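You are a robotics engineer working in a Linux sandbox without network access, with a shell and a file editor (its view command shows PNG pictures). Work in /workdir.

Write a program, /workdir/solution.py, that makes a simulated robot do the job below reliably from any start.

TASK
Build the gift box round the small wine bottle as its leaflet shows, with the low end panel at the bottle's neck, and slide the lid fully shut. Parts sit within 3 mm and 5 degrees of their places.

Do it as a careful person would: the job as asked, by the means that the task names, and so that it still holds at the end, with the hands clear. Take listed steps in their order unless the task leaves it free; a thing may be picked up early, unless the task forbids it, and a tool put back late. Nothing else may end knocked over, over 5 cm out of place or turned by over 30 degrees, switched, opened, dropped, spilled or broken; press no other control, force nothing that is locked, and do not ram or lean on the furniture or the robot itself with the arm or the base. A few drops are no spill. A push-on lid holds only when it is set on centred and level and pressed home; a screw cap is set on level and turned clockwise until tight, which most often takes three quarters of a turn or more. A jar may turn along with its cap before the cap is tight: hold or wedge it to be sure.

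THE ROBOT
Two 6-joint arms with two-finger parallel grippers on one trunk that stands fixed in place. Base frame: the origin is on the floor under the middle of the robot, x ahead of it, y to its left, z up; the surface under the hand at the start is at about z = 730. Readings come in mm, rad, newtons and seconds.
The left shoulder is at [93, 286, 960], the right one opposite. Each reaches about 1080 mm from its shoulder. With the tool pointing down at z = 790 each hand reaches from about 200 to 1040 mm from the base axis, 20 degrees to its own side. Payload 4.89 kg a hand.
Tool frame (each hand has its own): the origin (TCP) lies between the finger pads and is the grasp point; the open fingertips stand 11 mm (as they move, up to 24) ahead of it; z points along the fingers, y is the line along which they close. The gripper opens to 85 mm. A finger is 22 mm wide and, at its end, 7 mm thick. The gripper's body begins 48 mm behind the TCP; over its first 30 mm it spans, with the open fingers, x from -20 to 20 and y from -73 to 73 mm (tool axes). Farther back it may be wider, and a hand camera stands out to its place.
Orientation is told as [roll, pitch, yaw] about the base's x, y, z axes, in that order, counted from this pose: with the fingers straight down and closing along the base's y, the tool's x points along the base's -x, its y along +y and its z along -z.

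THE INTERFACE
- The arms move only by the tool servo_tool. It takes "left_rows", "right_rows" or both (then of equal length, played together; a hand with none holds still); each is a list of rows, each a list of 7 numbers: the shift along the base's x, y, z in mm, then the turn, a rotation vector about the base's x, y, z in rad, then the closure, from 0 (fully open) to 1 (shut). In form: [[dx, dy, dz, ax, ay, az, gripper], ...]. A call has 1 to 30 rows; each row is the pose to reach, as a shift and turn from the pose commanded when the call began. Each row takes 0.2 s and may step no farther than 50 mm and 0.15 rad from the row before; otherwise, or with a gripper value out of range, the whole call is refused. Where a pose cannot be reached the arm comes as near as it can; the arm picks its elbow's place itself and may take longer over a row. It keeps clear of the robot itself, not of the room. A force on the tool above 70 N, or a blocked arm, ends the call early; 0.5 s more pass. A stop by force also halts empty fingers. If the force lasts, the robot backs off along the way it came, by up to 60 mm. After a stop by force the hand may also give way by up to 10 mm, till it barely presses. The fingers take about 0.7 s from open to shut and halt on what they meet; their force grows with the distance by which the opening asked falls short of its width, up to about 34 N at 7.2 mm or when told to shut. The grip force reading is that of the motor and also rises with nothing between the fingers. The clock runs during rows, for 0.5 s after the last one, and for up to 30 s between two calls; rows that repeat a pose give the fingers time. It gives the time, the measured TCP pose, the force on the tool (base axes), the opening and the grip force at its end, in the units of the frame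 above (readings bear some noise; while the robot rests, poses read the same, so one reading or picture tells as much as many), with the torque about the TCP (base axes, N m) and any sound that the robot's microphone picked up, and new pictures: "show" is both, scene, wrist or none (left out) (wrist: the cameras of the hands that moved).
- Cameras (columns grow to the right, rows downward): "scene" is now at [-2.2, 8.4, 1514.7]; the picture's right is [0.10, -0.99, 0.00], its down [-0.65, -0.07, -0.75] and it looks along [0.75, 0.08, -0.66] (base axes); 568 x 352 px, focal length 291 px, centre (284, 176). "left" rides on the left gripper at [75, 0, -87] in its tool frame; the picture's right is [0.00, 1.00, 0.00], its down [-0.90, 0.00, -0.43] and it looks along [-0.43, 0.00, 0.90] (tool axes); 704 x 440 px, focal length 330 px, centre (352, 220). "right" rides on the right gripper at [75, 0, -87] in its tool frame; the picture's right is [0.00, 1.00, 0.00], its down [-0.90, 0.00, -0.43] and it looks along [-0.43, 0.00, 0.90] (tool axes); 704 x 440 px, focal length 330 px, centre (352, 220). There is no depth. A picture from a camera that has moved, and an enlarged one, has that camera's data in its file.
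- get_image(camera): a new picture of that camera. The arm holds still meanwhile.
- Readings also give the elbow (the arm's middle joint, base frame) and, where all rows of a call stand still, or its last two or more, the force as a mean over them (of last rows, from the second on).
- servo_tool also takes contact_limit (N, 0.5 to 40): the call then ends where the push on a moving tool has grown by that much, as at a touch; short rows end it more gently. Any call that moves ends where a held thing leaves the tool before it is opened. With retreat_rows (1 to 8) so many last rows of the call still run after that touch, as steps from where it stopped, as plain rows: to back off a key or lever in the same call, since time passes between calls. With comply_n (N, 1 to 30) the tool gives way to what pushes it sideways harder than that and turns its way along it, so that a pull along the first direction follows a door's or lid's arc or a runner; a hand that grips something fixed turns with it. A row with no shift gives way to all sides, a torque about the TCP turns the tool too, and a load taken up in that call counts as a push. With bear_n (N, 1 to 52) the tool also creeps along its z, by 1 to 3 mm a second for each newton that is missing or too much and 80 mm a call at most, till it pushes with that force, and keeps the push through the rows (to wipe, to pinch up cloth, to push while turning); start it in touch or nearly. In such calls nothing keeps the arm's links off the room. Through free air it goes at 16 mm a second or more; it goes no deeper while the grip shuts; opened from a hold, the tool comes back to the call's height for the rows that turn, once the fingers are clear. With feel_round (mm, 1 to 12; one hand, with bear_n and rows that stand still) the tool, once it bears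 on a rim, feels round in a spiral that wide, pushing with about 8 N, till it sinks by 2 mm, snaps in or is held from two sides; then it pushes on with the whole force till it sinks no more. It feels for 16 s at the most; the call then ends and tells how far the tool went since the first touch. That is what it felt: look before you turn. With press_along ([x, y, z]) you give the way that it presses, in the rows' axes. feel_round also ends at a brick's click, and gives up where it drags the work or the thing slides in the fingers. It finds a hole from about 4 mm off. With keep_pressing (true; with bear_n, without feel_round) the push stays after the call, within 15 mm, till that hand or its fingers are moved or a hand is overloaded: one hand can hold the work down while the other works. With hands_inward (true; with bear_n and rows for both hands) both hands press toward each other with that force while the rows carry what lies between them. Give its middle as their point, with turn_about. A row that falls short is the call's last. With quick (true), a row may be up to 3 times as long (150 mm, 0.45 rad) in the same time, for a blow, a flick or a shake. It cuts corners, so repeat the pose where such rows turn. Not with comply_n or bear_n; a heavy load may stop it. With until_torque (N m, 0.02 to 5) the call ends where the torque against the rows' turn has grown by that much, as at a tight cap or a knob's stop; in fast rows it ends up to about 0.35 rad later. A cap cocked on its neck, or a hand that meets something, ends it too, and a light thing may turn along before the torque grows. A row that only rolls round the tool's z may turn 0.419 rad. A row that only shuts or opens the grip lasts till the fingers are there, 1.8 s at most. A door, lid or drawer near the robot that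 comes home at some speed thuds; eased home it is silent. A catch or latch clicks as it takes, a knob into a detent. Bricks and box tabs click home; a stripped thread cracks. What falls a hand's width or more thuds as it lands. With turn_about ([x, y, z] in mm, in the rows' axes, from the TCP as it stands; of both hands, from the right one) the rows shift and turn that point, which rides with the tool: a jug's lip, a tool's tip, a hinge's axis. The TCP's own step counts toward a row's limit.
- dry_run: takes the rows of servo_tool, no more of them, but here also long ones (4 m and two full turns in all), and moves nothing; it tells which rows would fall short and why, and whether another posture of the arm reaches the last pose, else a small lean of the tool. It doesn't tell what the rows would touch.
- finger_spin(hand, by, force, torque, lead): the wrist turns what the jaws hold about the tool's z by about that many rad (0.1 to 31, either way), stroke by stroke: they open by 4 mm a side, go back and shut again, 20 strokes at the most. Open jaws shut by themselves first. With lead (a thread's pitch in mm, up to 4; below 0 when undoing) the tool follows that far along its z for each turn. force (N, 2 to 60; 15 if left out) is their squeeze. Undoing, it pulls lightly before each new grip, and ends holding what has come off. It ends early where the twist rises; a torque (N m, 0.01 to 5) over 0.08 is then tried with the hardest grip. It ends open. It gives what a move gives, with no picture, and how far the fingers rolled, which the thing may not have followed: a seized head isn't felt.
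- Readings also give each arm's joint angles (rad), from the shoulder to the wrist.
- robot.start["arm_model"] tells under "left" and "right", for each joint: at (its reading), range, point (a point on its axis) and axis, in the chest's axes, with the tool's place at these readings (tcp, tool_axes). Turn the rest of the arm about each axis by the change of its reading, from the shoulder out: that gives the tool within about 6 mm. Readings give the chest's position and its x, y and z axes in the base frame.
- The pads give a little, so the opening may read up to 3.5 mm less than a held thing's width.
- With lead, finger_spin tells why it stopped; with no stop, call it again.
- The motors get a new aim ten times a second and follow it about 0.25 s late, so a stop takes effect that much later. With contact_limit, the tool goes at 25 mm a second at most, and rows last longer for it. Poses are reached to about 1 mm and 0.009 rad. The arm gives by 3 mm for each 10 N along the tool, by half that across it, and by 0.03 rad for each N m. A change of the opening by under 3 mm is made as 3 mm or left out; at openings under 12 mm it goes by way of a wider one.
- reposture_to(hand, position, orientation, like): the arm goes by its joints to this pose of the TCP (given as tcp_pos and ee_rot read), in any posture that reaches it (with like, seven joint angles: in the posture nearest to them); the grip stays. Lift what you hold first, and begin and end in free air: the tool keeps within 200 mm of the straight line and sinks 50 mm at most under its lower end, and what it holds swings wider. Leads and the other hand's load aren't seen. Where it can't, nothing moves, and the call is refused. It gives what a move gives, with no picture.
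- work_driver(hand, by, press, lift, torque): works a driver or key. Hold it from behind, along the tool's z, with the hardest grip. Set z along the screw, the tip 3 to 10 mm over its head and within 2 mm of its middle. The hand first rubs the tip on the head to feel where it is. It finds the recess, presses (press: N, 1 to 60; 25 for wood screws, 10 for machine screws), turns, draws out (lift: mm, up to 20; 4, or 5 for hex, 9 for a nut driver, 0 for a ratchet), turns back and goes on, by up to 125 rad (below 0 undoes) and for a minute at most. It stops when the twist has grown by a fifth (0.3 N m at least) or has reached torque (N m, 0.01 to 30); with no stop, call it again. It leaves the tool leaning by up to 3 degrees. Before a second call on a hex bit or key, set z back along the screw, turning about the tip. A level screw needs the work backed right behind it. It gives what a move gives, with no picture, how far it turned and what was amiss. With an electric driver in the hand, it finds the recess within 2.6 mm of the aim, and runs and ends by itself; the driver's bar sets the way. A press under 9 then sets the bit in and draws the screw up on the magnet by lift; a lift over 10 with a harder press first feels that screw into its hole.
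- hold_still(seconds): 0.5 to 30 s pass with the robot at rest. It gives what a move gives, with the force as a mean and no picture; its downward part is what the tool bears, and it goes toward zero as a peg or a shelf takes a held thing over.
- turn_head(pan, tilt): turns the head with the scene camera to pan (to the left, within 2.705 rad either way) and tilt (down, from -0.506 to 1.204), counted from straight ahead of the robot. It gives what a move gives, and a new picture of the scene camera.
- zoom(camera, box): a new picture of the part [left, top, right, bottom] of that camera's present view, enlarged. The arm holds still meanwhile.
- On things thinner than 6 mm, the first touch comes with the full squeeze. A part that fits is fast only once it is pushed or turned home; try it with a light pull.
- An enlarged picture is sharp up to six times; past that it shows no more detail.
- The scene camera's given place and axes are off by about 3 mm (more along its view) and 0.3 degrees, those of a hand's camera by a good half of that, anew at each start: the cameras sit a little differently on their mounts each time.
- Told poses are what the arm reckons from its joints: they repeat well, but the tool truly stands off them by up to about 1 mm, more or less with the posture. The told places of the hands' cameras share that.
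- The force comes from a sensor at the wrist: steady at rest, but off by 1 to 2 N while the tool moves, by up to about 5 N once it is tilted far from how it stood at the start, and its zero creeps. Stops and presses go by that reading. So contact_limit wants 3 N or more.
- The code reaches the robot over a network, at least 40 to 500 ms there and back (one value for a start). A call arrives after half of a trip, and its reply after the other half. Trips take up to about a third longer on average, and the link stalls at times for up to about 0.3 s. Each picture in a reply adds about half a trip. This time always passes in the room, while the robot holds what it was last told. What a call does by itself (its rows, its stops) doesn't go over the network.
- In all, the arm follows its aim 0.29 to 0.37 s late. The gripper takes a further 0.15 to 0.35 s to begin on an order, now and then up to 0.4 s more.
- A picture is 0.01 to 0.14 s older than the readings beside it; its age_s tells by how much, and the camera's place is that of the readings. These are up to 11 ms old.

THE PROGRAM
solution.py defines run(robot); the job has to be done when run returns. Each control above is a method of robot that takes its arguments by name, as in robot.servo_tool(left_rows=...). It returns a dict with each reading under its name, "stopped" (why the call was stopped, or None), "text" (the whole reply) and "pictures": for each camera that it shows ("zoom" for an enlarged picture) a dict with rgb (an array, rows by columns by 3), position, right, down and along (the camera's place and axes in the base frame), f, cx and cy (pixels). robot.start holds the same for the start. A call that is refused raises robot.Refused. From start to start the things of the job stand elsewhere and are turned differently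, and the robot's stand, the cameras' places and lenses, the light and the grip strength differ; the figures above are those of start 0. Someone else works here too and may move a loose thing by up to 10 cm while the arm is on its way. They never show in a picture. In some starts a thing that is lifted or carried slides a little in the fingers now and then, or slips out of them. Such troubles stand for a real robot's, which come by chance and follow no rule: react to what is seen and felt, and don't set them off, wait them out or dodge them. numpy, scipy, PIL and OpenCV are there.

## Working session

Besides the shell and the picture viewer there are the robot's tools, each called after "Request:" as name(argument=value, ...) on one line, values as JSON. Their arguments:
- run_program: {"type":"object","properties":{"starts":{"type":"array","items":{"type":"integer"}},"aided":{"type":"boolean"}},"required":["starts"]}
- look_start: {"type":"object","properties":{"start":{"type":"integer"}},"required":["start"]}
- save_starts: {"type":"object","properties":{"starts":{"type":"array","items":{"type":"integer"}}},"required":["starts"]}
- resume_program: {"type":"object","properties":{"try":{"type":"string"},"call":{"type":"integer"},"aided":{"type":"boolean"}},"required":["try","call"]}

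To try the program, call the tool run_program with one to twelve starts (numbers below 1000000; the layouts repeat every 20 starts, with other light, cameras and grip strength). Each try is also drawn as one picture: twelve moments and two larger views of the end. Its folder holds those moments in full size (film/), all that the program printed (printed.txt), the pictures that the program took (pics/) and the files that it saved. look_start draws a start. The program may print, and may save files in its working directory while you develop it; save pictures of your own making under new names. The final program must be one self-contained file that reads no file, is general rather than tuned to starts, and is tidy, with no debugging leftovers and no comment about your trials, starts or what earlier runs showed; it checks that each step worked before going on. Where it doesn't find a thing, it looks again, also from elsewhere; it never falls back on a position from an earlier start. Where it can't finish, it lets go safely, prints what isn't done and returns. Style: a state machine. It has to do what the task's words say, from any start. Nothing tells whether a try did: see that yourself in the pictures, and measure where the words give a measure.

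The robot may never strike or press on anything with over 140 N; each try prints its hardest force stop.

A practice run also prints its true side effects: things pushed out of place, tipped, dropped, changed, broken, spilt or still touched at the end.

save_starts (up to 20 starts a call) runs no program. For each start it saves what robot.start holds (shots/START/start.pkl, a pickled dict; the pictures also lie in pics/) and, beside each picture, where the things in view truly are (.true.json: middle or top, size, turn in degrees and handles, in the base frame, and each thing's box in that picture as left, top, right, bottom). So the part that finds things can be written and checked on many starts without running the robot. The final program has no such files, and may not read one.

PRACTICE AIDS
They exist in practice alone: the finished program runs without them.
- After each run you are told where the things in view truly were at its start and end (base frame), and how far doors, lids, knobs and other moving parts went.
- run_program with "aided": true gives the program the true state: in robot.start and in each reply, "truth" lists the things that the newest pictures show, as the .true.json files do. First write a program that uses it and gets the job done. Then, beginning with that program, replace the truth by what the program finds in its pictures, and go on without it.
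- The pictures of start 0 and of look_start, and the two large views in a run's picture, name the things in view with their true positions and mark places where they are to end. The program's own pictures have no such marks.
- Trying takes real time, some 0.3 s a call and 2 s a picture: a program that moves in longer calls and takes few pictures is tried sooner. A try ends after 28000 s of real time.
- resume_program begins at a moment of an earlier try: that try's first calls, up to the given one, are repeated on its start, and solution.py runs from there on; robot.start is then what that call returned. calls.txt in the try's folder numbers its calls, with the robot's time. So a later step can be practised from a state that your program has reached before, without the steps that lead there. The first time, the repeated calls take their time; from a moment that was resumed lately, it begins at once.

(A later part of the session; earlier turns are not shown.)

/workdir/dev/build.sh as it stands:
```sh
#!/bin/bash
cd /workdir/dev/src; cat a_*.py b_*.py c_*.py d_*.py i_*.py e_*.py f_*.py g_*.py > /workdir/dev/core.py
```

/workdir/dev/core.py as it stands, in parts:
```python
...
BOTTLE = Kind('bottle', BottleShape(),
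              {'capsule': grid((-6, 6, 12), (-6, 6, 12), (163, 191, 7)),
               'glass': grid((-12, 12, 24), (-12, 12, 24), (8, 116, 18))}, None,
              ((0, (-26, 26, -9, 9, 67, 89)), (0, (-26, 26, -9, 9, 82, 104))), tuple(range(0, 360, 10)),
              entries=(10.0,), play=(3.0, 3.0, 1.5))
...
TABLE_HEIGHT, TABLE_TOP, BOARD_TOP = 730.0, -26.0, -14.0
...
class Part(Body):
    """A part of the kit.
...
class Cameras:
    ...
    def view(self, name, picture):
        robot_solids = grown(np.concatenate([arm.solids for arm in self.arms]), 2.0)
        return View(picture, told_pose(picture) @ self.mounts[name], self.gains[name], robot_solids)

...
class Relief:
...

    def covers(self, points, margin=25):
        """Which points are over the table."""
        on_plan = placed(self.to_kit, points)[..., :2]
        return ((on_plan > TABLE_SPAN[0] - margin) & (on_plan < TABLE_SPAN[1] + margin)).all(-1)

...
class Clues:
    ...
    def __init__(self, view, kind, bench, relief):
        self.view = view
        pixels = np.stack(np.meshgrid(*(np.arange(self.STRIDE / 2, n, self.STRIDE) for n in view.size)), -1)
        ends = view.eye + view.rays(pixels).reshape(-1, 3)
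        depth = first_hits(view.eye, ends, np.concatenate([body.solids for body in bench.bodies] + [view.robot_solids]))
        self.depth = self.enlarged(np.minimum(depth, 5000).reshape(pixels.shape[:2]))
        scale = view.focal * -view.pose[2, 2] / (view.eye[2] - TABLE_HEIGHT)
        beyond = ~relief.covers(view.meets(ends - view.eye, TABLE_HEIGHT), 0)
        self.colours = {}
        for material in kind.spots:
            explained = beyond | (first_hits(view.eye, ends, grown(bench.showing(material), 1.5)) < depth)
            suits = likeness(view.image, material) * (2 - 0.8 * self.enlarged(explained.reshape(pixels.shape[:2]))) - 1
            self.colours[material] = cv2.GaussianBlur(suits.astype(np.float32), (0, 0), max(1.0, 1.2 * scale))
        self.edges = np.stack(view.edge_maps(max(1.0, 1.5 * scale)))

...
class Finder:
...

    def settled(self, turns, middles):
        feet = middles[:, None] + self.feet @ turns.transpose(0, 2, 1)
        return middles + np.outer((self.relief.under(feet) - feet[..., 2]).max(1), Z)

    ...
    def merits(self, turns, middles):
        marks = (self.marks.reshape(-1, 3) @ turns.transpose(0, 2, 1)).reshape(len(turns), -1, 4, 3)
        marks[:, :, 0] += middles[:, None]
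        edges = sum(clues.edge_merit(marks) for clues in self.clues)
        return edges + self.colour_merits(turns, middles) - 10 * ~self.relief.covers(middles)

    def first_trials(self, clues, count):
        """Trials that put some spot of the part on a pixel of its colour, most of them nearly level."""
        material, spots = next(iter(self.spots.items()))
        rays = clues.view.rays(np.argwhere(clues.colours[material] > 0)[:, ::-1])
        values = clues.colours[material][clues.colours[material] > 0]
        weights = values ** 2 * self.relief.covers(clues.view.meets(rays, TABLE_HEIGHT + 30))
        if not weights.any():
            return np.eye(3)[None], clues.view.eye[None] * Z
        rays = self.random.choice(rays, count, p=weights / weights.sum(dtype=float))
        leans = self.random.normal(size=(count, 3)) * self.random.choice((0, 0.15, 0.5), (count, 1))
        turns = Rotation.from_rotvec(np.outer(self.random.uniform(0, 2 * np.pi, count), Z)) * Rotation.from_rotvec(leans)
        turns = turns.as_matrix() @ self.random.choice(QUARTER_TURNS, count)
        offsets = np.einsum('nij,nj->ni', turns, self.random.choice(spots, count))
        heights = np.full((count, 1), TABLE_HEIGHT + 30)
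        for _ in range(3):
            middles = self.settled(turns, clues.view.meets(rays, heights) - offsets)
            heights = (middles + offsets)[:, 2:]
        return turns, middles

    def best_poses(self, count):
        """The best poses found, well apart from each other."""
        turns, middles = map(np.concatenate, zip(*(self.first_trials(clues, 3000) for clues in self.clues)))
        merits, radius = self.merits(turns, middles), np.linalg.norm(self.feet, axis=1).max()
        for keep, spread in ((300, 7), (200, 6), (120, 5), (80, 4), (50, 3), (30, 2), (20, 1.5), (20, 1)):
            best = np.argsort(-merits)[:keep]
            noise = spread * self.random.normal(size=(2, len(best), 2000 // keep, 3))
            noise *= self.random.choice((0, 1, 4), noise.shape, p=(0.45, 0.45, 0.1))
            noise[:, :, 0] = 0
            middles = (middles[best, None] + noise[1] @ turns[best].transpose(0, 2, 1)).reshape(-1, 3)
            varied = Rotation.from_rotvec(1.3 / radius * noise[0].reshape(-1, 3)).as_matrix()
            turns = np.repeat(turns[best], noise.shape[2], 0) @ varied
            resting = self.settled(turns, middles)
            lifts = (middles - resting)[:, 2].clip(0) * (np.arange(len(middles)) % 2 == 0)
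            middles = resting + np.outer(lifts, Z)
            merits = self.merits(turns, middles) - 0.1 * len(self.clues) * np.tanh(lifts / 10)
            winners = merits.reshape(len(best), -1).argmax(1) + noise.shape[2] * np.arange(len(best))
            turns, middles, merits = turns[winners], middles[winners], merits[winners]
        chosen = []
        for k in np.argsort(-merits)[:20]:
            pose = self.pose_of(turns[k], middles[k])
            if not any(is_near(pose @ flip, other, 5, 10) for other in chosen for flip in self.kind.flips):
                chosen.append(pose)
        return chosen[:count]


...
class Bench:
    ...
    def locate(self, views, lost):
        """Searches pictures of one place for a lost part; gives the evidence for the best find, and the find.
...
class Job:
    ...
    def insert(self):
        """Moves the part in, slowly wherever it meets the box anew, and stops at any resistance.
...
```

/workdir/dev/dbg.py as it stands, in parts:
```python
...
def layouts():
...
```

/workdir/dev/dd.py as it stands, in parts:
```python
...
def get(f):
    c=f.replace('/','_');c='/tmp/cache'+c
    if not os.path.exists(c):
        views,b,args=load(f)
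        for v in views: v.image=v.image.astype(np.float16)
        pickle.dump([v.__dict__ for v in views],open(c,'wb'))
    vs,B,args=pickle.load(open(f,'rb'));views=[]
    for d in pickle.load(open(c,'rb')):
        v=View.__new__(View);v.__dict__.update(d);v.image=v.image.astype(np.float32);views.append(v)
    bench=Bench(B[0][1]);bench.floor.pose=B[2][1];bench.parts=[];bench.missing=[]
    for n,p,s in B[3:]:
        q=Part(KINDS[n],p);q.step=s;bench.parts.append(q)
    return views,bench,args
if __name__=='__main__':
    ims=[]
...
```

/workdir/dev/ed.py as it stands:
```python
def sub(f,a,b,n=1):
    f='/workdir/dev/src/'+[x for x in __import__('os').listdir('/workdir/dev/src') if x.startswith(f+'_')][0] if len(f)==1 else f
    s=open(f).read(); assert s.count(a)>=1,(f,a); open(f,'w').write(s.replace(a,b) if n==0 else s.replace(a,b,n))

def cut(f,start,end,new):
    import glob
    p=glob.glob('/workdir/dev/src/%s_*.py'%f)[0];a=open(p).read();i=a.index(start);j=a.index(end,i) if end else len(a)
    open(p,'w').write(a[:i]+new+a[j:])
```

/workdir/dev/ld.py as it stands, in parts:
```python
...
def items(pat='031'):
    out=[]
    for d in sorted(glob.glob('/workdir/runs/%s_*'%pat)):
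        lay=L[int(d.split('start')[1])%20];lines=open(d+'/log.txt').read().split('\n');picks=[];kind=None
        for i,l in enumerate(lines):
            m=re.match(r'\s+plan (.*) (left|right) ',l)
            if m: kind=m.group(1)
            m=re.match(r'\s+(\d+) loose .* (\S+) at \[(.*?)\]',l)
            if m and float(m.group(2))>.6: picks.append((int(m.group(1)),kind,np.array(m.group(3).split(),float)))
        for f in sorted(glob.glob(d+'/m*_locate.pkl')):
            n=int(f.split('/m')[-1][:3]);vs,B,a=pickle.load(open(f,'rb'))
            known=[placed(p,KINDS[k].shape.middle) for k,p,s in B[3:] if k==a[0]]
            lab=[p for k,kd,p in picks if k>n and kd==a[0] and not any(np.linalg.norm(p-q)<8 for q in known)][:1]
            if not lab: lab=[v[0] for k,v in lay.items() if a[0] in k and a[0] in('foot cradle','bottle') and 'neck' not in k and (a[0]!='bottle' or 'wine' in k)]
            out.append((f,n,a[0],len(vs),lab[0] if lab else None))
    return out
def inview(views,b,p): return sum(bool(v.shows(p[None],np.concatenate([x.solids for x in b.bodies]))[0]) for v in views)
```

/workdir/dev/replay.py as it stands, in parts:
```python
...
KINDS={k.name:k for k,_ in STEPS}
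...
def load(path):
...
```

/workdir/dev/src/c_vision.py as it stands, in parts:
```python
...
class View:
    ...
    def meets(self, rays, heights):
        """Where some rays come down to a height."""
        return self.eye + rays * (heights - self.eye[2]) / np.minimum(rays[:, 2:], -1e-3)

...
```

```bash
cd /workdir; cat > solution.py <<'E'
import sys; sys.path.insert(0,'/workdir/dev'); import logged
def run(robot): logged.run(robot, lambda job,n: job.setbacks[job.step]>9)
E
```

```text
(no output)
```

Request:
run_program(starts=[120,121,122,123,124,125,126,127,128,129,130,131])

```text
start 120: the program ran to its end; ended at 846 s after 403 calls; force stops 0; side effects: none; picture: runs/034_start120/film.png
truly, at the start (base frame, mm): grooved walnut corner post middle [705.0, -95.0, 790.0], turned 0.0 degrees; grooved walnut corner post middle [705.0, -145.0, 790.0], turned -90.0 degrees; grooved walnut corner post middle [705.0, -195.0, 790.0], turned -90.0 degrees; grooved walnut corner post middle [705.0, -245.0, 790.0], turned -180.0 degrees; railed side panel middle [836.0, 420.0, 785.0], turned -90.0 degrees; railed side panel middle [891.0, 420.0, 785.0], turned -90.0 degrees; tall end panel middle [775.0, 356.0, 785.0], turned -90.0 degrees; low end panel middle [775.0, 484.0, 779.0], turned -90.0 degrees; bottle neck cradle middle [720.0, 356.0, 766.0], turned -90.0 degrees; small wine bottle middle [927.0, -319.0, 840.0], turned -20.0 degrees; small sliding lid middle [815.0, -166.0, 769.0], turned -90.0 degrees; teal kit board middle [820.0, 120.0, 748.0], turned -90.0 degrees; mortised gift box floor middle [835.0, 120.0, 749.0], turned -90.0 degrees
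truly, at the end (base frame, mm): grooved walnut corner post middle [888.0, 228.0, 790.0], turned 180.0 degrees; grooved walnut corner post middle [886.0, 12.0, 790.0], turned 90.0 degrees; grooved walnut corner post middle [783.0, 229.0, 790.0], turned -90.0 degrees; grooved walnut corner post middle [782.0, 13.0, 790.0], turned 0.0 degrees; railed side panel middle [882.0, 121.0, 794.0], turned 90.0 degrees; railed side panel middle [788.0, 121.0, 794.0], turned -90.0 degrees; tall end panel middle [835.0, 229.0, 794.0], turned 0.0 degrees; low end panel middle [834.0, 13.0, 788.0], turned 180.0 degrees; bottle neck cradle middle [835.0, 49.0, 767.0], turned 0.0 degrees; small wine bottle middle [835.0, 121.0, 788.0], turned 180.0 degrees; small sliding lid middle [835.0, 114.0, 831.0], turned -91.0 degrees
Setback: the corner post sticks 5 mm before its seat
Setback: the corner post sticks 6 mm before its seat
Setback: the neck cradle sticks 6 mm before its seat
Setback: the lid has caught and moved in the fingers
The gift box is built and its lid is shut.
setbacks [0, 1, 0, 1, 0, 1, 0, 0, 0, 0, 0, 1, 0] real 987

start 121: the program ran to its end; ended at 713 s after 377 calls; force stops 0; side effects: none; picture: runs/034_start121/film.png
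truly, at the start (base frame, mm): grooved walnut corner post middle [605.0, -95.0, 790.0], turned 0.0 degrees; grooved walnut corner post middle [605.0, -145.0, 790.0], turned -90.0 degrees; grooved walnut corner post middle [605.0, -195.0, 790.0], turned -90.0 degrees; grooved walnut corner post middle [605.0, -245.0, 790.0], turned -180.0 degrees; railed side panel middle [736.0, 420.0, 785.0], turned -90.0 degrees; railed side panel middle [791.0, 420.0, 785.0], turned -90.0 degrees; tall end panel middle [675.0, 356.0, 785.0], turned -90.0 degrees; low end panel middle [675.0, 484.0, 779.0], turned -90.0 degrees; bottle neck cradle middle [620.0, 356.0, 766.0], turned -90.0 degrees; bottle foot cradle middle [548.0, 511.0, 744.0], turned 97.0 degrees; small wine bottle middle [808.0, -300.0, 840.0], turned 78.0 degrees; small sliding lid middle [715.0, -166.0, 769.0], turned -90.0 degrees; teal kit board middle [720.0, 120.0, 748.0], turned -90.0 degrees; mortised gift box floor middle [735.0, 120.0, 749.0], turned -90.0 degrees
truly, at the end (base frame, mm): grooved walnut corner post middle [787.0, 228.0, 790.0], turned 180.0 degrees; grooved walnut corner post middle [787.0, 12.0, 790.0], turned 90.0 degrees; grooved walnut corner post middle [683.0, 228.0, 790.0], turned -91.0 degrees; grooved walnut corner post middle [683.0, 12.0, 790.0], turned 0.0 degrees; railed side panel middle [782.0, 121.0, 794.0], turned 90.0 degrees; railed side panel middle [688.0, 120.0, 794.0], turned -90.0 degrees; tall end panel middle [735.0, 228.0, 794.0], turned 0.0 degrees; low end panel middle [735.0, 12.0, 788.0], turned -180.0 degrees; bottle neck cradle middle [735.0, 48.0, 767.0], turned 0.0 degrees; bottle foot cradle middle [736.0, 180.0, 762.0], turned 0.0 degrees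; small wine bottle middle [736.0, 121.0, 788.0], turned -1.0 degrees; small sliding lid middle [736.0, 115.0, 831.0], turned -90.0 degrees
Setback: the corner post sticks 6 mm before its seat
The gift box is built and its lid is shut.
setbacks [0, 0, 0, 1, 0, 0, 0, 0, 0, 0, 0, 0, 0] real 815

start 122: the program ran to its end; ended at 214 s after 97 calls; force stops 0; side effects: none; picture: runs/034_start122/film.png
truly, at the start (base frame, mm): grooved walnut corner post middle [555.0, -145.0, 790.0], turned 0.0 degrees; grooved walnut corner post middle [555.0, -195.0, 790.0], turned -90.0 degrees; grooved walnut corner post middle [555.0, -245.0, 790.0], turned -90.0 degrees; grooved walnut corner post middle [555.0, -295.0, 790.0], turned -180.0 degrees; railed side panel middle [686.0, 370.0, 785.0], turned -90.0 degrees; railed side panel middle [741.0, 370.0, 785.0], turned -90.0 degrees; tall end panel middle [625.0, 306.0, 785.0], turned -90.0 degrees; low end panel middle [625.0, 434.0, 779.0], turned -90.0 degrees; bottle neck cradle middle [570.0, 306.0, 766.0], turned -90.0 degrees; bottle foot cradle middle [538.0, 462.0, 756.0], turned -80.0 degrees; small wine bottle middle [711.0, -505.0, 756.0], turned -177.0 degrees; small sliding lid middle [665.0, -216.0, 769.0], turned -90.0 degrees; teal kit board middle [670.0, 70.0, 748.0], turned -90.0 degrees; ice pail leaflet middle [939.0, -155.0, 863.0], turned -90.0 degrees; mortised gift box floor middle [685.0, 70.0, 749.0], turned -90.0 degrees; gift box leaflet middle [939.0, 295.0, 863.0], turned -90.0 degrees
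truly, at the end (base frame, mm): grooved walnut corner post middle [555.0, -145.0, 790.0], turned 0.0 degrees; grooved walnut corner post middle [555.0, -195.0, 790.0], turned -90.0 degrees; grooved walnut corner post middle [555.0, -245.0, 790.0], turned -90.0 degrees; grooved walnut corner post middle [555.0, -295.0, 790.0], turned -180.0 degrees; railed side panel middle [686.0, 370.0, 785.0], turned -90.0 degrees; railed side panel middle [741.0, 370.0, 785.0], turned -90.0 degrees; tall end panel middle [625.0, 306.0, 785.0], turned -90.0 degrees; low end panel middle [625.0, 434.0, 779.0], turned -90.0 degrees; bottle neck cradle middle [570.0, 306.0, 766.0], turned -90.0 degrees; bottle foot cradle middle [538.0, 462.0, 756.0], turned -80.0 degrees; small wine bottle middle [711.0, -505.0, 756.0], turned -177.0 degrees; small sliding lid middle [665.0, -216.0, 769.0], turned -90.0 degrees
Setback: the bottle is not to be found
setbacks [10, 0, 0, 0, 0, 0, 0, 0, 0, 0, 0, 0, 0] real 218

start 123: the program ran to its end; ended at 764 s after 360 calls; force stops 0; side effects: none; picture: runs/034_start123/film.png
truly, at the start (base frame, mm): grooved walnut corner post middle [605.0, -95.0, 790.0], turned 0.0 degrees; grooved walnut corner post middle [605.0, -145.0, 790.0], turned -90.0 degrees; grooved walnut corner post middle [605.0, -195.0, 790.0], turned -90.0 degrees; grooved walnut corner post middle [605.0, -245.0, 790.0], turned -180.0 degrees; railed side panel middle [736.0, 420.0, 785.0], turned -90.0 degrees; railed side panel middle [791.0, 420.0, 785.0], turned -90.0 degrees; tall end panel middle [675.0, 356.0, 785.0], turned -90.0 degrees; low end panel middle [675.0, 484.0, 779.0], turned -90.0 degrees; bottle neck cradle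 middle [620.0, 356.0, 766.0], turned -90.0 degrees; bottle foot cradle middle [568.0, 161.0, 756.0], turned -30.0 degrees; small wine bottle middle [804.0, -204.0, 840.0], turned -6.0 degrees; small sliding lid middle [715.0, -166.0, 769.0], turned -90.0 degrees; teal kit board middle [720.0, 120.0, 748.0], turned -90.0 degrees; mortised gift box floor middle [735.0, 120.0, 749.0], turned -90.0 degrees; ice pail leaflet middle [989.0, -105.0, 863.0], turned -90.0 degrees; gift box leaflet middle [989.0, 345.0, 863.0], turned -90.0 degrees
truly, at the end (base frame, mm): grooved walnut corner post middle [787.0, 228.0, 790.0], turned 180.0 degrees; grooved walnut corner post middle [787.0, 12.0, 790.0], turned 90.0 degrees; grooved walnut corner post middle [683.0, 228.0, 790.0], turned -90.0 degrees; grooved walnut corner post middle [683.0, 12.0, 790.0], turned 0.0 degrees; railed side panel middle [782.0, 120.0, 794.0], turned 90.0 degrees; railed side panel middle [688.0, 120.0, 794.0], turned -90.0 degrees; tall end panel middle [735.0, 228.0, 794.0], turned 0.0 degrees; low end panel middle [735.0, 12.0, 788.0], turned -180.0 degrees; bottle neck cradle middle [735.0, 48.0, 767.0], turned 0.0 degrees; bottle foot cradle middle [735.0, 180.0, 762.0], turned -180.0 degrees; small wine bottle middle [735.0, 121.0, 788.0], turned -180.0 degrees; small sliding lid middle [736.0, 115.0, 831.0], turned -90.0 degrees
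The gift box is built and its lid is shut.
setbacks [0, 0, 0, 0, 0, 0, 0, 0, 0, 0, 0, 0, 0] real 864

start 124: the program ran to its end; ended at 643 s after 353 calls; force stops 0; side effects: none; picture: runs/034_start124/film.png
truly, at the start (base frame, mm): grooved walnut corner post middle [655.0, -195.0, 790.0], turned 0.0 degrees; grooved walnut corner post middle [655.0, -245.0, 790.0], turned -90.0 degrees; grooved walnut corner post middle [655.0, -295.0, 790.0], turned -90.0 degrees; grooved walnut corner post middle [655.0, -345.0, 790.0], turned -180.0 degrees; railed side panel middle [786.0, 320.0, 785.0], turned -90.0 degrees; railed side panel middle [841.0, 320.0, 785.0], turned -90.0 degrees; tall end panel middle [725.0, 256.0, 785.0], turned -90.0 degrees; low end panel middle [725.0, 384.0, 779.0], turned -90.0 degrees; bottle neck cradle middle [670.0, 256.0, 766.0], turned -90.0 degrees; bottle foot cradle middle [629.0, 113.0, 756.0], turned -58.0 degrees; small wine bottle middle [860.0, -361.0, 840.0], turned 89.0 degrees; small sliding lid middle [765.0, -266.0, 769.0], turned -90.0 degrees; teal kit board middle [770.0, 20.0, 748.0], turned -90.0 degrees; mortised gift box floor middle [785.0, 20.0, 749.0], turned -90.0 degrees; ice pail leaflet middle [1039.0, -205.0, 863.0], turned -90.0 degrees
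truly, at the end (base frame, mm): grooved walnut corner post middle [837.0, 128.0, 790.0], turned -180.0 degrees; grooved walnut corner post middle [837.0, -88.0, 790.0], turned 90.0 degrees; grooved walnut corner post middle [733.0, 128.0, 790.0], turned -90.0 degrees; grooved walnut corner post middle [733.0, -88.0, 790.0], turned 0.0 degrees; railed side panel middle [832.0, 20.0, 794.0], turned 90.0 degrees; railed side panel middle [738.0, 20.0, 794.0], turned -90.0 degrees; tall end panel middle [785.0, 128.0, 794.0], turned 0.0 degrees; low end panel middle [784.0, -88.0, 788.0], turned -180.0 degrees; bottle neck cradle middle [785.0, -52.0, 767.0], turned 180.0 degrees; small wine bottle middle [785.0, 20.0, 788.0], turned 1.0 degrees; small sliding lid middle [785.0, 14.0, 831.0], turned -90.0 degrees
The gift box is built and its lid is shut.
setbacks [0, 0, 0, 0, 0, 0, 0, 0, 0, 0, 0, 0, 0] real 801

start 125: the program ran to its end; ended at 226 s after 98 calls; force stops 0; side effects: none; picture: runs/034_start125/film.png
truly, at the start (base frame, mm): grooved walnut corner post middle [555.0, -195.0, 790.0], turned 0.0 degrees; grooved walnut corner post middle [555.0, -245.0, 790.0], turned -90.0 degrees; grooved walnut corner post middle [555.0, -295.0, 790.0], turned -90.0 degrees; grooved walnut corner post middle [555.0, -345.0, 790.0], turned -180.0 degrees; railed side panel middle [686.0, 320.0, 785.0], turned -90.0 degrees; railed side panel middle [741.0, 320.0, 785.0], turned -90.0 degrees; tall end panel middle [625.0, 256.0, 785.0], turned -90.0 degrees; low end panel middle [625.0, 384.0, 779.0], turned -90.0 degrees; bottle neck cradle middle [570.0, 256.0, 766.0], turned -90.0 degrees; bottle foot cradle middle [495.0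, 433.0, 734.0], turned 78.0 degrees; small wine bottle middle [682.0, -549.0, 756.0], turned 0.0 degrees; small sliding lid middle [665.0, -266.0, 769.0], turned -90.0 degrees; gift box leaflet middle [939.0, 245.0, 863.0], turned -90.0 degrees; mortised gift box floor middle [685.0, 20.0, 749.0], turned -90.0 degrees; teal kit board middle [670.0, 20.0, 748.0], turned -90.0 degrees
truly, at the end (base frame, mm): grooved walnut corner post middle [555.0, -195.0, 790.0], turned 0.0 degrees; grooved walnut corner post middle [555.0, -245.0, 790.0], turned -90.0 degrees; grooved walnut corner post middle [555.0, -295.0, 790.0], turned -90.0 degrees; grooved walnut corner post middle [555.0, -345.0, 790.0], turned -180.0 degrees; railed side panel middle [686.0, 320.0, 785.0], turned -90.0 degrees; railed side panel middle [741.0, 320.0, 785.0], turned -90.0 degrees; tall end panel middle [625.0, 256.0, 785.0], turned -90.0 degrees; low end panel middle [625.0, 384.0, 779.0], turned -90.0 degrees; bottle neck cradle middle [570.0, 256.0, 766.0], turned -90.0 degrees; bottle foot cradle middle [495.0, 433.0, 734.0], turned 78.0 degrees; small wine bottle middle [682.0, -549.0, 756.0], turned 0.0 degrees; small sliding lid middle [665.0, -266.0, 769.0], turned -90.0 degrees
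Setback: the bottle is not to be found
setbacks [10, 0, 0, 0, 0, 0, 0, 0, 0, 0, 0, 0, 0] real 205

start 126: the program ran to its end; ended at 825 s after 422 calls; force stops 0; side effects: none; picture: runs/034_start126/film.png
truly, at the start (base frame, mm): grooved walnut corner post middle [655.0, -295.0, 790.0], turned 0.0 degrees; grooved walnut corner post middle [655.0, -345.0, 790.0], turned -90.0 degrees; grooved walnut corner post middle [655.0, -395.0, 790.0], turned -90.0 degrees; grooved walnut corner post middle [655.0, -445.0, 790.0], turned -180.0 degrees; railed side panel middle [786.0, 220.0, 785.0], turned -90.0 degrees; railed side panel middle [841.0, 220.0, 785.0], turned -90.0 degrees; tall end panel middle [725.0, 156.0, 785.0], turned -90.0 degrees; low end panel middle [725.0, 284.0, 779.0], turned -90.0 degrees; bottle neck cradle middle [670.0, 156.0, 766.0], turned -90.0 degrees; bottle foot cradle middle [622.0, 377.0, 734.0], turned 19.0 degrees; small wine bottle middle [877.0, -497.0, 840.0], turned -54.0 degrees; small sliding lid middle [765.0, -366.0, 769.0], turned -90.0 degrees; mortised gift box floor middle [785.0, -80.0, 749.0], turned -90.0 degrees; teal kit board middle [770.0, -80.0, 748.0], turned -90.0 degrees
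truly, at the end (base frame, mm): grooved walnut corner post middle [837.0, 29.0, 790.0], turned -180.0 degrees; grooved walnut corner post middle [837.0, -188.0, 790.0], turned 90.0 degrees; grooved walnut corner post middle [733.0, 28.0, 790.0], turned -90.0 degrees; grooved walnut corner post middle [733.0, -188.0, 790.0], turned 0.0 degrees; railed side panel middle [832.0, -79.0, 794.0], turned 90.0 degrees; railed side panel middle [738.0, -80.0, 794.0], turned -90.0 degrees; tall end panel middle [785.0, 28.0, 794.0], turned 0.0 degrees; low end panel middle [785.0, -188.0, 788.0], turned -180.0 degrees; small wine bottle middle [785.0, -80.0, 788.0], turned 180.0 degrees; small sliding lid middle [785.0, -86.0, 831.0], turned -90.0 degrees
Setback: the bottle has been moved
Setback: the side panel has slipped out of the fingers
Setback: the side panel has slipped out of the fingers
The gift box is built and its lid is shut.
setbacks [0, 0, 0, 0, 0, 0, 1, 1, 1, 0, 0, 0, 0] real 980

start 127: the program ran to its end; ended at 903 s after 401 calls; force stops 0; side effects: none; picture: runs/034_start127/film.png
truly, at the start (base frame, mm): grooved walnut corner post middle [755.0, -145.0, 790.0], turned 0.0 degrees; grooved walnut corner post middle [755.0, -195.0, 790.0], turned -90.0 degrees; grooved walnut corner post middle [755.0, -245.0, 790.0], turned -90.0 degrees; grooved walnut corner post middle [755.0, -295.0, 790.0], turned -180.0 degrees; railed side panel middle [886.0, 370.0, 785.0], turned -90.0 degrees; railed side panel middle [941.0, 370.0, 785.0], turned -90.0 degrees; tall end panel middle [825.0, 306.0, 785.0], turned -90.0 degrees; low end panel middle [825.0, 434.0, 779.0], turned -90.0 degrees; bottle neck cradle middle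 [770.0, 306.0, 766.0], turned -90.0 degrees; small wine bottle middle [993.0, -322.0, 840.0], turned -164.0 degrees; small sliding lid middle [865.0, -216.0, 769.0], turned -90.0 degrees; teal kit board middle [870.0, 70.0, 748.0], turned -90.0 degrees; mortised gift box floor middle [885.0, 70.0, 749.0], turned -90.0 degrees
truly, at the end (base frame, mm): grooved walnut corner post middle [937.0, -38.0, 790.0], turned 90.0 degrees; grooved walnut corner post middle [937.0, 178.0, 790.0], turned 180.0 degrees; grooved walnut corner post middle [833.0, 178.0, 790.0], turned -91.0 degrees; grooved walnut corner post middle [833.0, -38.0, 790.0], turned 0.0 degrees; railed side panel middle [932.0, 71.0, 794.0], turned 90.0 degrees; railed side panel middle [838.0, 71.0, 794.0], turned -90.0 degrees; tall end panel middle [885.0, 178.0, 794.0], turned 0.0 degrees; low end panel middle [885.0, -38.0, 788.0], turned -180.0 degrees; small wine bottle middle [885.0, 72.0, 788.0], turned 0.0 degrees; small sliding lid middle [885.0, 64.0, 831.0], turned -90.0 degrees
Setback: the side panel lies too far askew in the fingers
The gift box is built and its lid is shut.
setbacks [0, 0, 0, 0, 0, 0, 0, 1, 0, 0, 0, 0, 0] real 974

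start 128: the program ran to its end; ended at 656 s after 367 calls; force stops 0; side effects: none; picture: runs/034_start128/film.png
truly, at the start (base frame, mm): grooved walnut corner post middle [655.0, -145.0, 790.0], turned 0.0 degrees; grooved walnut corner post middle [655.0, -195.0, 790.0], turned -90.0 degrees; grooved walnut corner post middle [655.0, -245.0, 790.0], turned -90.0 degrees; grooved walnut corner post middle [655.0, -295.0, 790.0], turned -180.0 degrees; railed side panel middle [786.0, 370.0, 785.0], turned -90.0 degrees; railed side panel middle [841.0, 370.0, 785.0], turned -90.0 degrees; tall end panel middle [725.0, 306.0, 785.0], turned -90.0 degrees; low end panel middle [725.0, 434.0, 779.0], turned -90.0 degrees; bottle neck cradle middle [670.0, 306.0, 766.0], turned -90.0 degrees; bottle foot cradle middle [621.0, 230.0, 756.0], turned -111.0 degrees; small wine bottle middle [878.0, -346.0, 840.0], turned -146.0 degrees; small sliding lid middle [765.0, -216.0, 769.0], turned -90.0 degrees; teal kit board middle [770.0, 70.0, 748.0], turned -90.0 degrees; mortised gift box floor middle [785.0, 70.0, 749.0], turned -90.0 degrees
truly, at the end (base frame, mm): grooved walnut corner post middle [837.0, 177.0, 790.0], turned 180.0 degrees; grooved walnut corner post middle [837.0, -38.0, 790.0], turned 90.0 degrees; grooved walnut corner post middle [733.0, 178.0, 790.0], turned -90.0 degrees; grooved walnut corner post middle [733.0, -38.0, 790.0], turned 0.0 degrees; railed side panel middle [832.0, 70.0, 794.0], turned 90.0 degrees; railed side panel middle [738.0, 70.0, 794.0], turned -90.0 degrees; tall end panel middle [785.0, 177.0, 794.0], turned 0.0 degrees; low end panel middle [785.0, -39.0, 788.0], turned 180.0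 degrees; bottle neck cradle middle [785.0, -2.0, 767.0], turned -180.0 degrees; bottle foot cradle middle [785.0, 130.0, 762.0], turned -180.0 degrees; small wine bottle middle [785.0, 70.0, 788.0], turned -180.0 degrees; small sliding lid middle [785.0, 64.0, 831.0], turned -90.0 degrees
Setback: the corner post sticks 6 mm before its seat
The gift box is built and its lid is shut.
setbacks [1, 0, 0, 0, 0, 0, 0, 0, 0, 0, 0, 0, 0] real 807

start 129: the program ran to its end; ended at 731 s after 378 calls; force stops 0; side effects: none; picture: runs/034_start129/film.png
truly, at the start (base frame, mm): grooved walnut corner post middle [655.0, -195.0, 790.0], turned 0.0 degrees; grooved walnut corner post middle [655.0, -245.0, 790.0], turned -90.0 degrees; grooved walnut corner post middle [655.0, -295.0, 790.0], turned -90.0 degrees; grooved walnut corner post middle [655.0, -345.0, 790.0], turned -180.0 degrees; railed side panel middle [786.0, 320.0, 785.0], turned -90.0 degrees; railed side panel middle [841.0, 320.0, 785.0], turned -90.0 degrees; tall end panel middle [725.0, 256.0, 785.0], turned -90.0 degrees; low end panel middle [725.0, 384.0, 779.0], turned -90.0 degrees; bottle neck cradle middle [670.0, 256.0, 766.0], turned -90.0 degrees; bottle foot cradle middle [642.0, 177.0, 756.0], turned -40.0 degrees; small wine bottle middle [866.0, -411.0, 840.0], turned 67.0 degrees; small sliding lid middle [765.0, -266.0, 769.0], turned -90.0 degrees; teal kit board middle [770.0, 20.0, 748.0], turned -90.0 degrees; mortised gift box floor middle [785.0, 20.0, 749.0], turned -90.0 degrees
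truly, at the end (base frame, mm): grooved walnut corner post middle [837.0, 128.0, 790.0], turned 180.0 degrees; grooved walnut corner post middle [836.0, -88.0, 790.0], turned 90.0 degrees; grooved walnut corner post middle [733.0, 128.0, 790.0], turned -90.0 degrees; grooved walnut corner post middle [733.0, -88.0, 790.0], turned 0.0 degrees; railed side panel middle [831.0, 20.0, 794.0], turned 90.0 degrees; railed side panel middle [738.0, 20.0, 794.0], turned -90.0 degrees; tall end panel middle [785.0, 128.0, 794.0], turned 0.0 degrees; low end panel middle [784.0, -88.0, 788.0], turned 180.0 degrees; bottle neck cradle middle [785.0, -52.0, 767.0], turned 180.0 degrees; small wine bottle middle [785.0, 20.0, 788.0], turned -179.0 degrees; small sliding lid middle [785.0, 14.0, 831.0], turned -90.0 degrees
Setback: the corner post sticks 6 mm before its seat
Setback: the corner post sticks 6 mm before its seat
The gift box is built and its lid is shut.
setbacks [1, 1, 0, 0, 0, 0, 0, 0, 0, 0, 0, 0, 0] real 809

start 130: the program ran to its end; ended at 861 s after 431 calls; force stops 0; side effects: none; picture: runs/034_start130/film.png
truly, at the start (base frame, mm): grooved walnut corner post middle [755.0, -195.0, 790.0], turned 0.0 degrees; grooved walnut corner post middle [755.0, -245.0, 790.0], turned -90.0 degrees; grooved walnut corner post middle [755.0, -295.0, 790.0], turned -90.0 degrees; grooved walnut corner post middle [755.0, -345.0, 790.0], turned -180.0 degrees; railed side panel middle [886.0, 320.0, 785.0], turned -90.0 degrees; railed side panel middle [941.0, 320.0, 785.0], turned -90.0 degrees; tall end panel middle [825.0, 256.0, 785.0], turned -90.0 degrees; low end panel middle [825.0, 384.0, 779.0], turned -90.0 degrees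; bottle neck cradle middle [770.0, 256.0, 766.0], turned -90.0 degrees; bottle foot cradle middle [736.0, 369.0, 756.0], turned 103.0 degrees; small wine bottle middle [980.0, -318.0, 840.0], turned -179.0 degrees; small sliding lid middle [865.0, -266.0, 769.0], turned -90.0 degrees
truly, at the end (base frame, mm): grooved walnut corner post middle [937.0, -87.0, 790.0], turned 90.0 degrees; grooved walnut corner post middle [937.0, 129.0, 790.0], turned -180.0 degrees; grooved walnut corner post middle [833.0, 129.0, 790.0], turned -90.0 degrees; grooved walnut corner post middle [833.0, -88.0, 790.0], turned 0.0 degrees; railed side panel middle [932.0, 21.0, 794.0], turned 90.0 degrees; railed side panel middle [838.0, 21.0, 794.0], turned -90.0 degrees; tall end panel middle [885.0, 129.0, 794.0], turned 0.0 degrees; low end panel middle [885.0, -88.0, 788.0], turned -180.0 degrees; small wine bottle middle [886.0, 22.0, 788.0], turned -180.0 degrees; small sliding lid middle [885.0, 15.0, 831.0], turned -90.0 degrees
Setback: the corner post sticks 6 mm before its seat
Setback: the corner post sticks 7 mm before its seat
Setback: the side panel lies too far askew in the fingers
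Setback: the tall end panel sticks 5 mm before its seat
Setback: the tall end panel has caught and moved in the fingers
The gift box is built and its lid is shut.
setbacks [2, 0, 0, 0, 0, 0, 0, 1, 0, 2, 0, 0, 0] real 1027

start 131: the program ran to its end; ended at 686 s after 378 calls; force stops 0; side effects: none; picture: runs/034_start131/film.png
truly, at the start (base frame, mm): grooved walnut corner post middle [555.0, -145.0, 790.0], turned 0.0 degrees; grooved walnut corner post middle [555.0, -195.0, 790.0], turned -90.0 degrees; grooved walnut corner post middle [555.0, -245.0, 790.0], turned -90.0 degrees; grooved walnut corner post middle [555.0, -295.0, 790.0], turned -180.0 degrees; railed side panel middle [686.0, 370.0, 785.0], turned -90.0 degrees; railed side panel middle [741.0, 370.0, 785.0], turned -90.0 degrees; tall end panel middle [625.0, 306.0, 785.0], turned -90.0 degrees; low end panel middle [625.0, 434.0, 779.0], turned -90.0 degrees; bottle neck cradle middle [570.0, 306.0, 766.0], turned -90.0 degrees; bottle foot cradle middle [570.0, 545.0, 734.0], turned 165.0 degrees; small wine bottle middle [770.0, -367.0, 840.0], turned -90.0 degrees; small sliding lid middle [665.0, -216.0, 769.0], turned -90.0 degrees; mortised gift box floor middle [685.0, 70.0, 749.0], turned -90.0 degrees; teal kit board middle [670.0, 70.0, 748.0], turned -90.0 degrees; ice pail leaflet middle [939.0, -155.0, 863.0], turned -90.0 degrees
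truly, at the end (base frame, mm): grooved walnut corner post middle [737.0, 178.0, 790.0], turned -180.0 degrees; grooved walnut corner post middle [737.0, -38.0, 790.0], turned 90.0 degrees; grooved walnut corner post middle [633.0, 178.0, 790.0], turned -90.0 degrees; grooved walnut corner post middle [633.0, -38.0, 790.0], turned 0.0 degrees; railed side panel middle [732.0, 70.0, 794.0], turned 90.0 degrees; railed side panel middle [638.0, 70.0, 794.0], turned -90.0 degrees; tall end panel middle [686.0, 178.0, 794.0], turned 0.0 degrees; low end panel middle [686.0, -38.0, 788.0], turned -180.0 degrees; bottle neck cradle middle [685.0, -2.0, 767.0], turned -180.0 degrees; bottle foot cradle middle [685.0, 130.0, 762.0], turned 0.0 degrees; small wine bottle middle [685.0, 70.0, 788.0], turned 0.0 degrees; small sliding lid middle [685.0, 64.0, 831.0], turned -90.0 degrees
The gift box is built and its lid is shut.
setbacks [0, 0, 0, 0, 0, 0, 0, 0, 0, 0, 0, 0, 0] real 830
```

```bash
cd /workdir/dev; python - <<'E'
from ed import *
sub('i','''        beyond = ~relief.covers(view.meets(ends - view.eye, TABLE_HEIGHT), 0)''','''        beyond = ~relief.covers(view.meets(ends - view.eye, TABLE_HEIGHT), 0) & (kind is not BOTTLE)''')
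sub('i','''self.relief.covers(clues.view.meets(rays, TABLE_HEIGHT + 30))''','''self.relief.covers(clues.view.meets(rays, TABLE_HEIGHT + 30), self.radius + 25)''')
sub('i','''        merits, radius = self.merits(turns, middles), np.linalg.norm(self.feet, axis=1).max()''','''        merits = self.merits(turns, middles)''')
sub('i','1.3 / radius *','1.3 / self.radius *')
sub('i','''

    def settled(''','''
        self.radius = np.linalg.norm(self.feet, axis=1).max()

    def settled(''')
sub('i','covers(self, points, margin=25)','covers(self, points, margin)')
sub('i','~self.relief.covers(middles)','~self.relief.covers(middles, 40)')
E
bash build.sh; python brief.py 034_start120 034_start126 034_start127 034_start130 | cut -c1-140
```

```text
== 034_start120
  search 0 24  9 locate 3 bottle [ 925.9 -320.4 840. ] [-0. 0. 1.] 126 127.51 4.6s
  insert 1 96  SETBACK the corner post sticks 5 mm before its seat
  insert 3 143  SETBACK the corner post sticks 6 mm before its seat
  insert 5 190  SETBACK the neck cradle sticks 6 mm before its seat
  choose 5 205  plan bottle right cost 8.0 [ 0. 6.7 83.2] [ 0. -0.8 -0.6] w 52.0 72.0 True
  approach 6 207  38 loose d [ 0.1 -0.5 0.2] [-0.2 -0. -5.5] sup [0.69, 0.88] 0.79
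  align 11 365  62 held d [ 2.9 -1.1 -2.8] [0. 0.2 0.1] sup [0.45, 0.94, 0.89] 0.8
  align 11 372  63 held d [-3.2 1.2 2.2] [ 0.3 -0.4 -0. ] sup [0.85, 0.96, 0.82] 0.87
  align 11 372  SETBACK the lid has caught and moved in the fingers
  end finish 12 401
== 034_start126
  search 0 24  9 locate 3 bottle [ 878.1 -496.4 840. ] [-0. 0. 1.] -154 134.83 3.3s
  choose 3 130  plan foot cradle left cost 3.3 [ 0. 13.2 19. ] [ 0. -1. 0.] w 70.0 85.0 False
  offer 4 138  29 held d [ 0.6 -0.2 -0.9] [-3.3 -0. -1.4] sup [0.85, 0.98, 0.99] 0.95
  choose 5 180  plan bottle right cost 7.1 [ 0. 6. 84.] [ 0. -0.7 -0.7] w 52.0 72.0 True
  approach 6 180  36 loose d [ 0.2 -0.2 0.4] [-0.3 -0.8 -8.6] sup [0.74, 0.84] 0.8
  approach 6 180  SETBACK the bottle has been moved
  choose 6 183  plan bottle right cost 7.4 [ 0. 6. 84.] [ 0. -0.7 -0.7] w 52.0 72.0 True
  approach 6 183  37 loose d [ 0. -0.3 -0.1] [-0.2 0.2 3. ] sup [0.61, 0.87] 0.77
  lift 7 208 7 (left hand): the held thing left the tool; the
  lift 7 208  SETBACK the side panel has slipped out of the fingers
  search 7 210  45 locate 4 side panel [785.3 220.4 784.6] [0. 0. 1.] -90 233.81 14.8s
  lift 8 265 8 (left hand): the held thing left the tool; the
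  lift 8 265  SETBACK the side panel has slipped out of the fingers
  search 8 267  56 locate 4 side panel [840. 220.3 784.5] [0. 0. 1.] -90 273.92 11.6s
  inspect 8 313  61 old 5 d [-0.3 0.1 0.4] [-0.1 -1.6 0.1] 0.83
  align 9 323  64 held d [-0.6 -0.1 -2.2] [-0. 3.1 -0. ] sup [0.79, 0.96, 0.83] 0.85
  choose 9 352  plan low end panel left cost 7.8 [17.5 0. 65.3] [ 0.5 0. -0.9] w 6.0 26.0 True
  align 10 359  70 held d [ 0.4 -0.2 -1.6] [ 0. -2.6 0.1] sup [1.0, 0.25, 0.85] 0.84
  end finish 12 420
== 034_start127
  search 0 24  9 locate 4 bottle [ 992.5 -324.9 840. ] [0. 0. 1.] -0 129.78 5.5s
  search 0 38  14 locate 4 foot cradle [885.5 128.3 761.8] [ 0. -0. -1.] -0 0.0 5.1s
  choose 1 107  plan corner post right cost 6.5 [ 0. -6. 71.3] [ 0. 0.5 -0.9] w 18.0 38.0 True
  choose 5 177  plan bottle right cost 8.7 [ 0. 6. 84.] [ 0. -0.7 -0.7] w 52.0 72.0 True
  choose 6 197  plan side panel left cost 8.1 [57.2 5. 80.8] [-0.4 0. -0.9] w 16.0 36.0 True
  insert 7 215  SETBACK the side panel lies too far askew in the fingers
  inspect 8 286  52 old 6 d [ 0.6 1.4 -0. ] [-0.5 0. -0.1] 0.91
  inspect 9 318  58 old 6 d [0.1 1.3 0.3] [-0.4 0. 0. ] 0.84
  find_grooves 10 337 [0.1, 3.8, 0.3, 5.2, 0.1, 0.6, 1.1]
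  inspect 10 360  64 old 6 d [0.2 1.9 0.5] [-0. -0. 0.1] 0.83
  end finish 12 399
== 034_start130
  search 0 24  9 locate 3 bottle [ 982. -317.7 840. ] [-0. -0. 1.] 8 142.78 3.7s
  choose 0 59  plan corner post left cost 7.9 [ 0. -6. 71.3] [ 0. 0.5 -0.9] w 18.0 38.0 True
  insert 0 70  SETBACK the corner post sticks 6 mm before its seat
  insert 0 79  SETBACK the corner post sticks 7 mm before its seat
  choose 4 169  plan neck cradle left cost 6.3 [ 0. 6.4 37.1] [ 0. -0.5 -0.9] w 44.0 64.0 True
  choose 5 186  plan bottle right cost 7.4 [ 0. 6. 84.] [ 0. -0.7 -0.7] w 52.0 72.0 True
  approach 6 188  36 loose d [-1.3 1.1 0.3] [-0. -0.9 -2.9] sup [0.87, 0.0] 0.87
  align 6 195  37 held d [ 0.9 4.1 -2.7] [-1.9 0.1 -0.1] sup [0.0, 0.7, 0.39] 0.55
  align 6 195  38 held d [-2. 17.6 1.5] [ 0.5 -0.6 0.8] sup [0.0, 0.85, 0.71] 0.78
  choose 6 213  plan side panel left cost 10.3 [59. 5. 80.] [-0.5 0. -0.9] w 16.0 36.0 True
  insert 7 242  SETBACK the side panel lies too far askew in the fingers
  align 8 296  54 old 0 d [-0.2 0.1 1.3] [ 0. -0.4 -0.3] 0.91
  insert 9 342  SETBACK the tall end panel sticks 5 mm before its seat
  align 9 347  61 held d [ 0.5 0.1 -3.9] [-0. 1.6 0.1] sup [0.71, 0.9, 0.88] 0.83
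  align 9 347  SETBACK the tall end panel has caught and moved in the fingers
  inspect 9 358  63 old 5 d [-0.2 0.6 1. ] [-1.8 -1. 0.2] 0.82
  inspect 9 358  65 old 6 d [0.2 1.1 0.6] [-0.1 -0. 0.1] 0.83
  choose 9 361  plan low end panel left cost 8.2 [16.2 0. 64.4] [ 0.6 0. -0.8] w 6.0 26.0 True
  inspect 10 390  71 old 6 d [0.5 2.2 0.4] [ 0.2 -0. 0.3] 0.81
  end finish 12 429
```

```bash
cd /workdir/dev; cat > t33.py <<'E'
"""initial searches: bottle and foot cradle"""
from dd import *
import ld,sys
from multiprocessing import Pool
def one(j):
    f,name,lab=j;views,b,a=get(f)
    if ld.inview(views,b,lab)<min(2,len(views)): return None
    e,p=b.locate(views,Part(KINDS[name],a[1]));os.remove('/tmp/cache'+f.replace('/','_'))
    return f.split('start')[1][:8],name,len(views),round(float(e)),round(float(np.linalg.norm(p.middle-lab)),1)
if __name__=='__main__':
    L=layouts();J=[]
    for d in sorted(sum((glob.glob('/workdir/runs/%s*'%a) for a in sys.argv[1:]),[])):
        lay=L[int(d.split('start')[1])%20]
        for f in sorted(glob.glob(d+'/m*_locate.pkl')):
            n=int(f.split('/m')[-1][:3]);a=pickle.load(open(f,'rb'))[2]
            lab=[v[0] for k,v in lay.items() if k=={'bottle':'small wine bottle','foot cradle':'bottle foot cradle'}.get(a[0])]
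            if lab and n<16: J.append((f,a[0],lab[0]))
    R=[r for r in Pool(2).map(one,J,1) if r]
    for key in sorted({(r[0][:3],r[1]) for r in R}): print(*key,[r[2:] for r in R if (r[0][:3],r[1])==key])
E
time OMP_NUM_THREADS=1 python t33.py 034
```

```text
120 bottle [(1, 87, 2.3), (1, 85, 2.0), (3, 145, 1.8), (4, 189, 1.9)]
120 foot cradle [(3, 204, 0.9)]
121 bottle [(1, 87, 0.2), (1, 93, 0.4), (3, 85, 1.4), (4, 142, 1.6)]
121 foot cradle [(1, 100, 1.3), (4, 336, 0.8)]
122 bottle [(1, 89, 0.6), (1, 86, 2.9), (3, 100, 0.2), (3, 81, 0.8), (3, 180, 0.8), (3, 156, 0.9)]
123 bottle [(1, 68, 1.6), (1, 76, 1.5), (1, 69, 2.0), (3, 166, 1.7), (4, 129, 1.3)]
123 foot cradle [(1, 25, 24.1), (1, 105, 0.8), (4, 328, 0.7)]
124 bottle [(1, 75, 1.9), (1, 79, 1.5), (4, 147, 0.9)]
124 foot cradle [(1, 104, 1.1), (1, 103, 2.8), (1, 107, 1.4), (4, 282, 2.0)]
125 bottle [(1, 90, 1.3), (1, 93, 2.3), (3, 202, 1.5), (3, 164, 0.7), (3, 170, 0.8)]
126 bottle [(1, 95, 0.9), (1, 93, 1.4), (3, 160, 1.3), (4, 177, 1.3)]
126 foot cradle [(1, 60, 2.1), (1, 89, 2.2), (4, 282, 1.0)]
127 bottle [(1, 79, 1.4), (1, 81, 1.3), (4, 128, 3.0)]
127 foot cradle [(3, 156, 0.8)]
128 bottle [(1, 58, 20.5), (1, 34, 36.4), (3, 160, 1.0), (4, 151, 0.5)]
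128 foot cradle [(1, 98, 2.3), (1, 99, 1.5), (1, 98, 1.4), (4, 356, 1.6)]
129 bottle [(1, 86, 2.1), (1, 94, 0.9), (3, 140, 2.6), (4, 180, 1.5)]
129 foot cradle [(1, 111, 1.2), (1, 110, 1.5), (1, 109, 1.3), (4, 240, 0.6)]
130 bottle [(1, 79, 1.0), (1, 52, 1.3), (1, 84, 1.1), (3, 144, 2.1), (4, 154, 1.6)]
130 foot cradle [(1, 107, 2.3), (1, 107, 1.0), (4, 237, 1.5)]
131 bottle [(1, 23, 68.7), (1, 70, 18.3), (3, 180, 0.7), (4, 184, 1.0)]
131 foot cradle [(1, 92, 5.3), (1, 91, 0.5), (4, 315, 0.9)]
real	2m11.459s
user	3m55.735s
sys	0m8.916s
```

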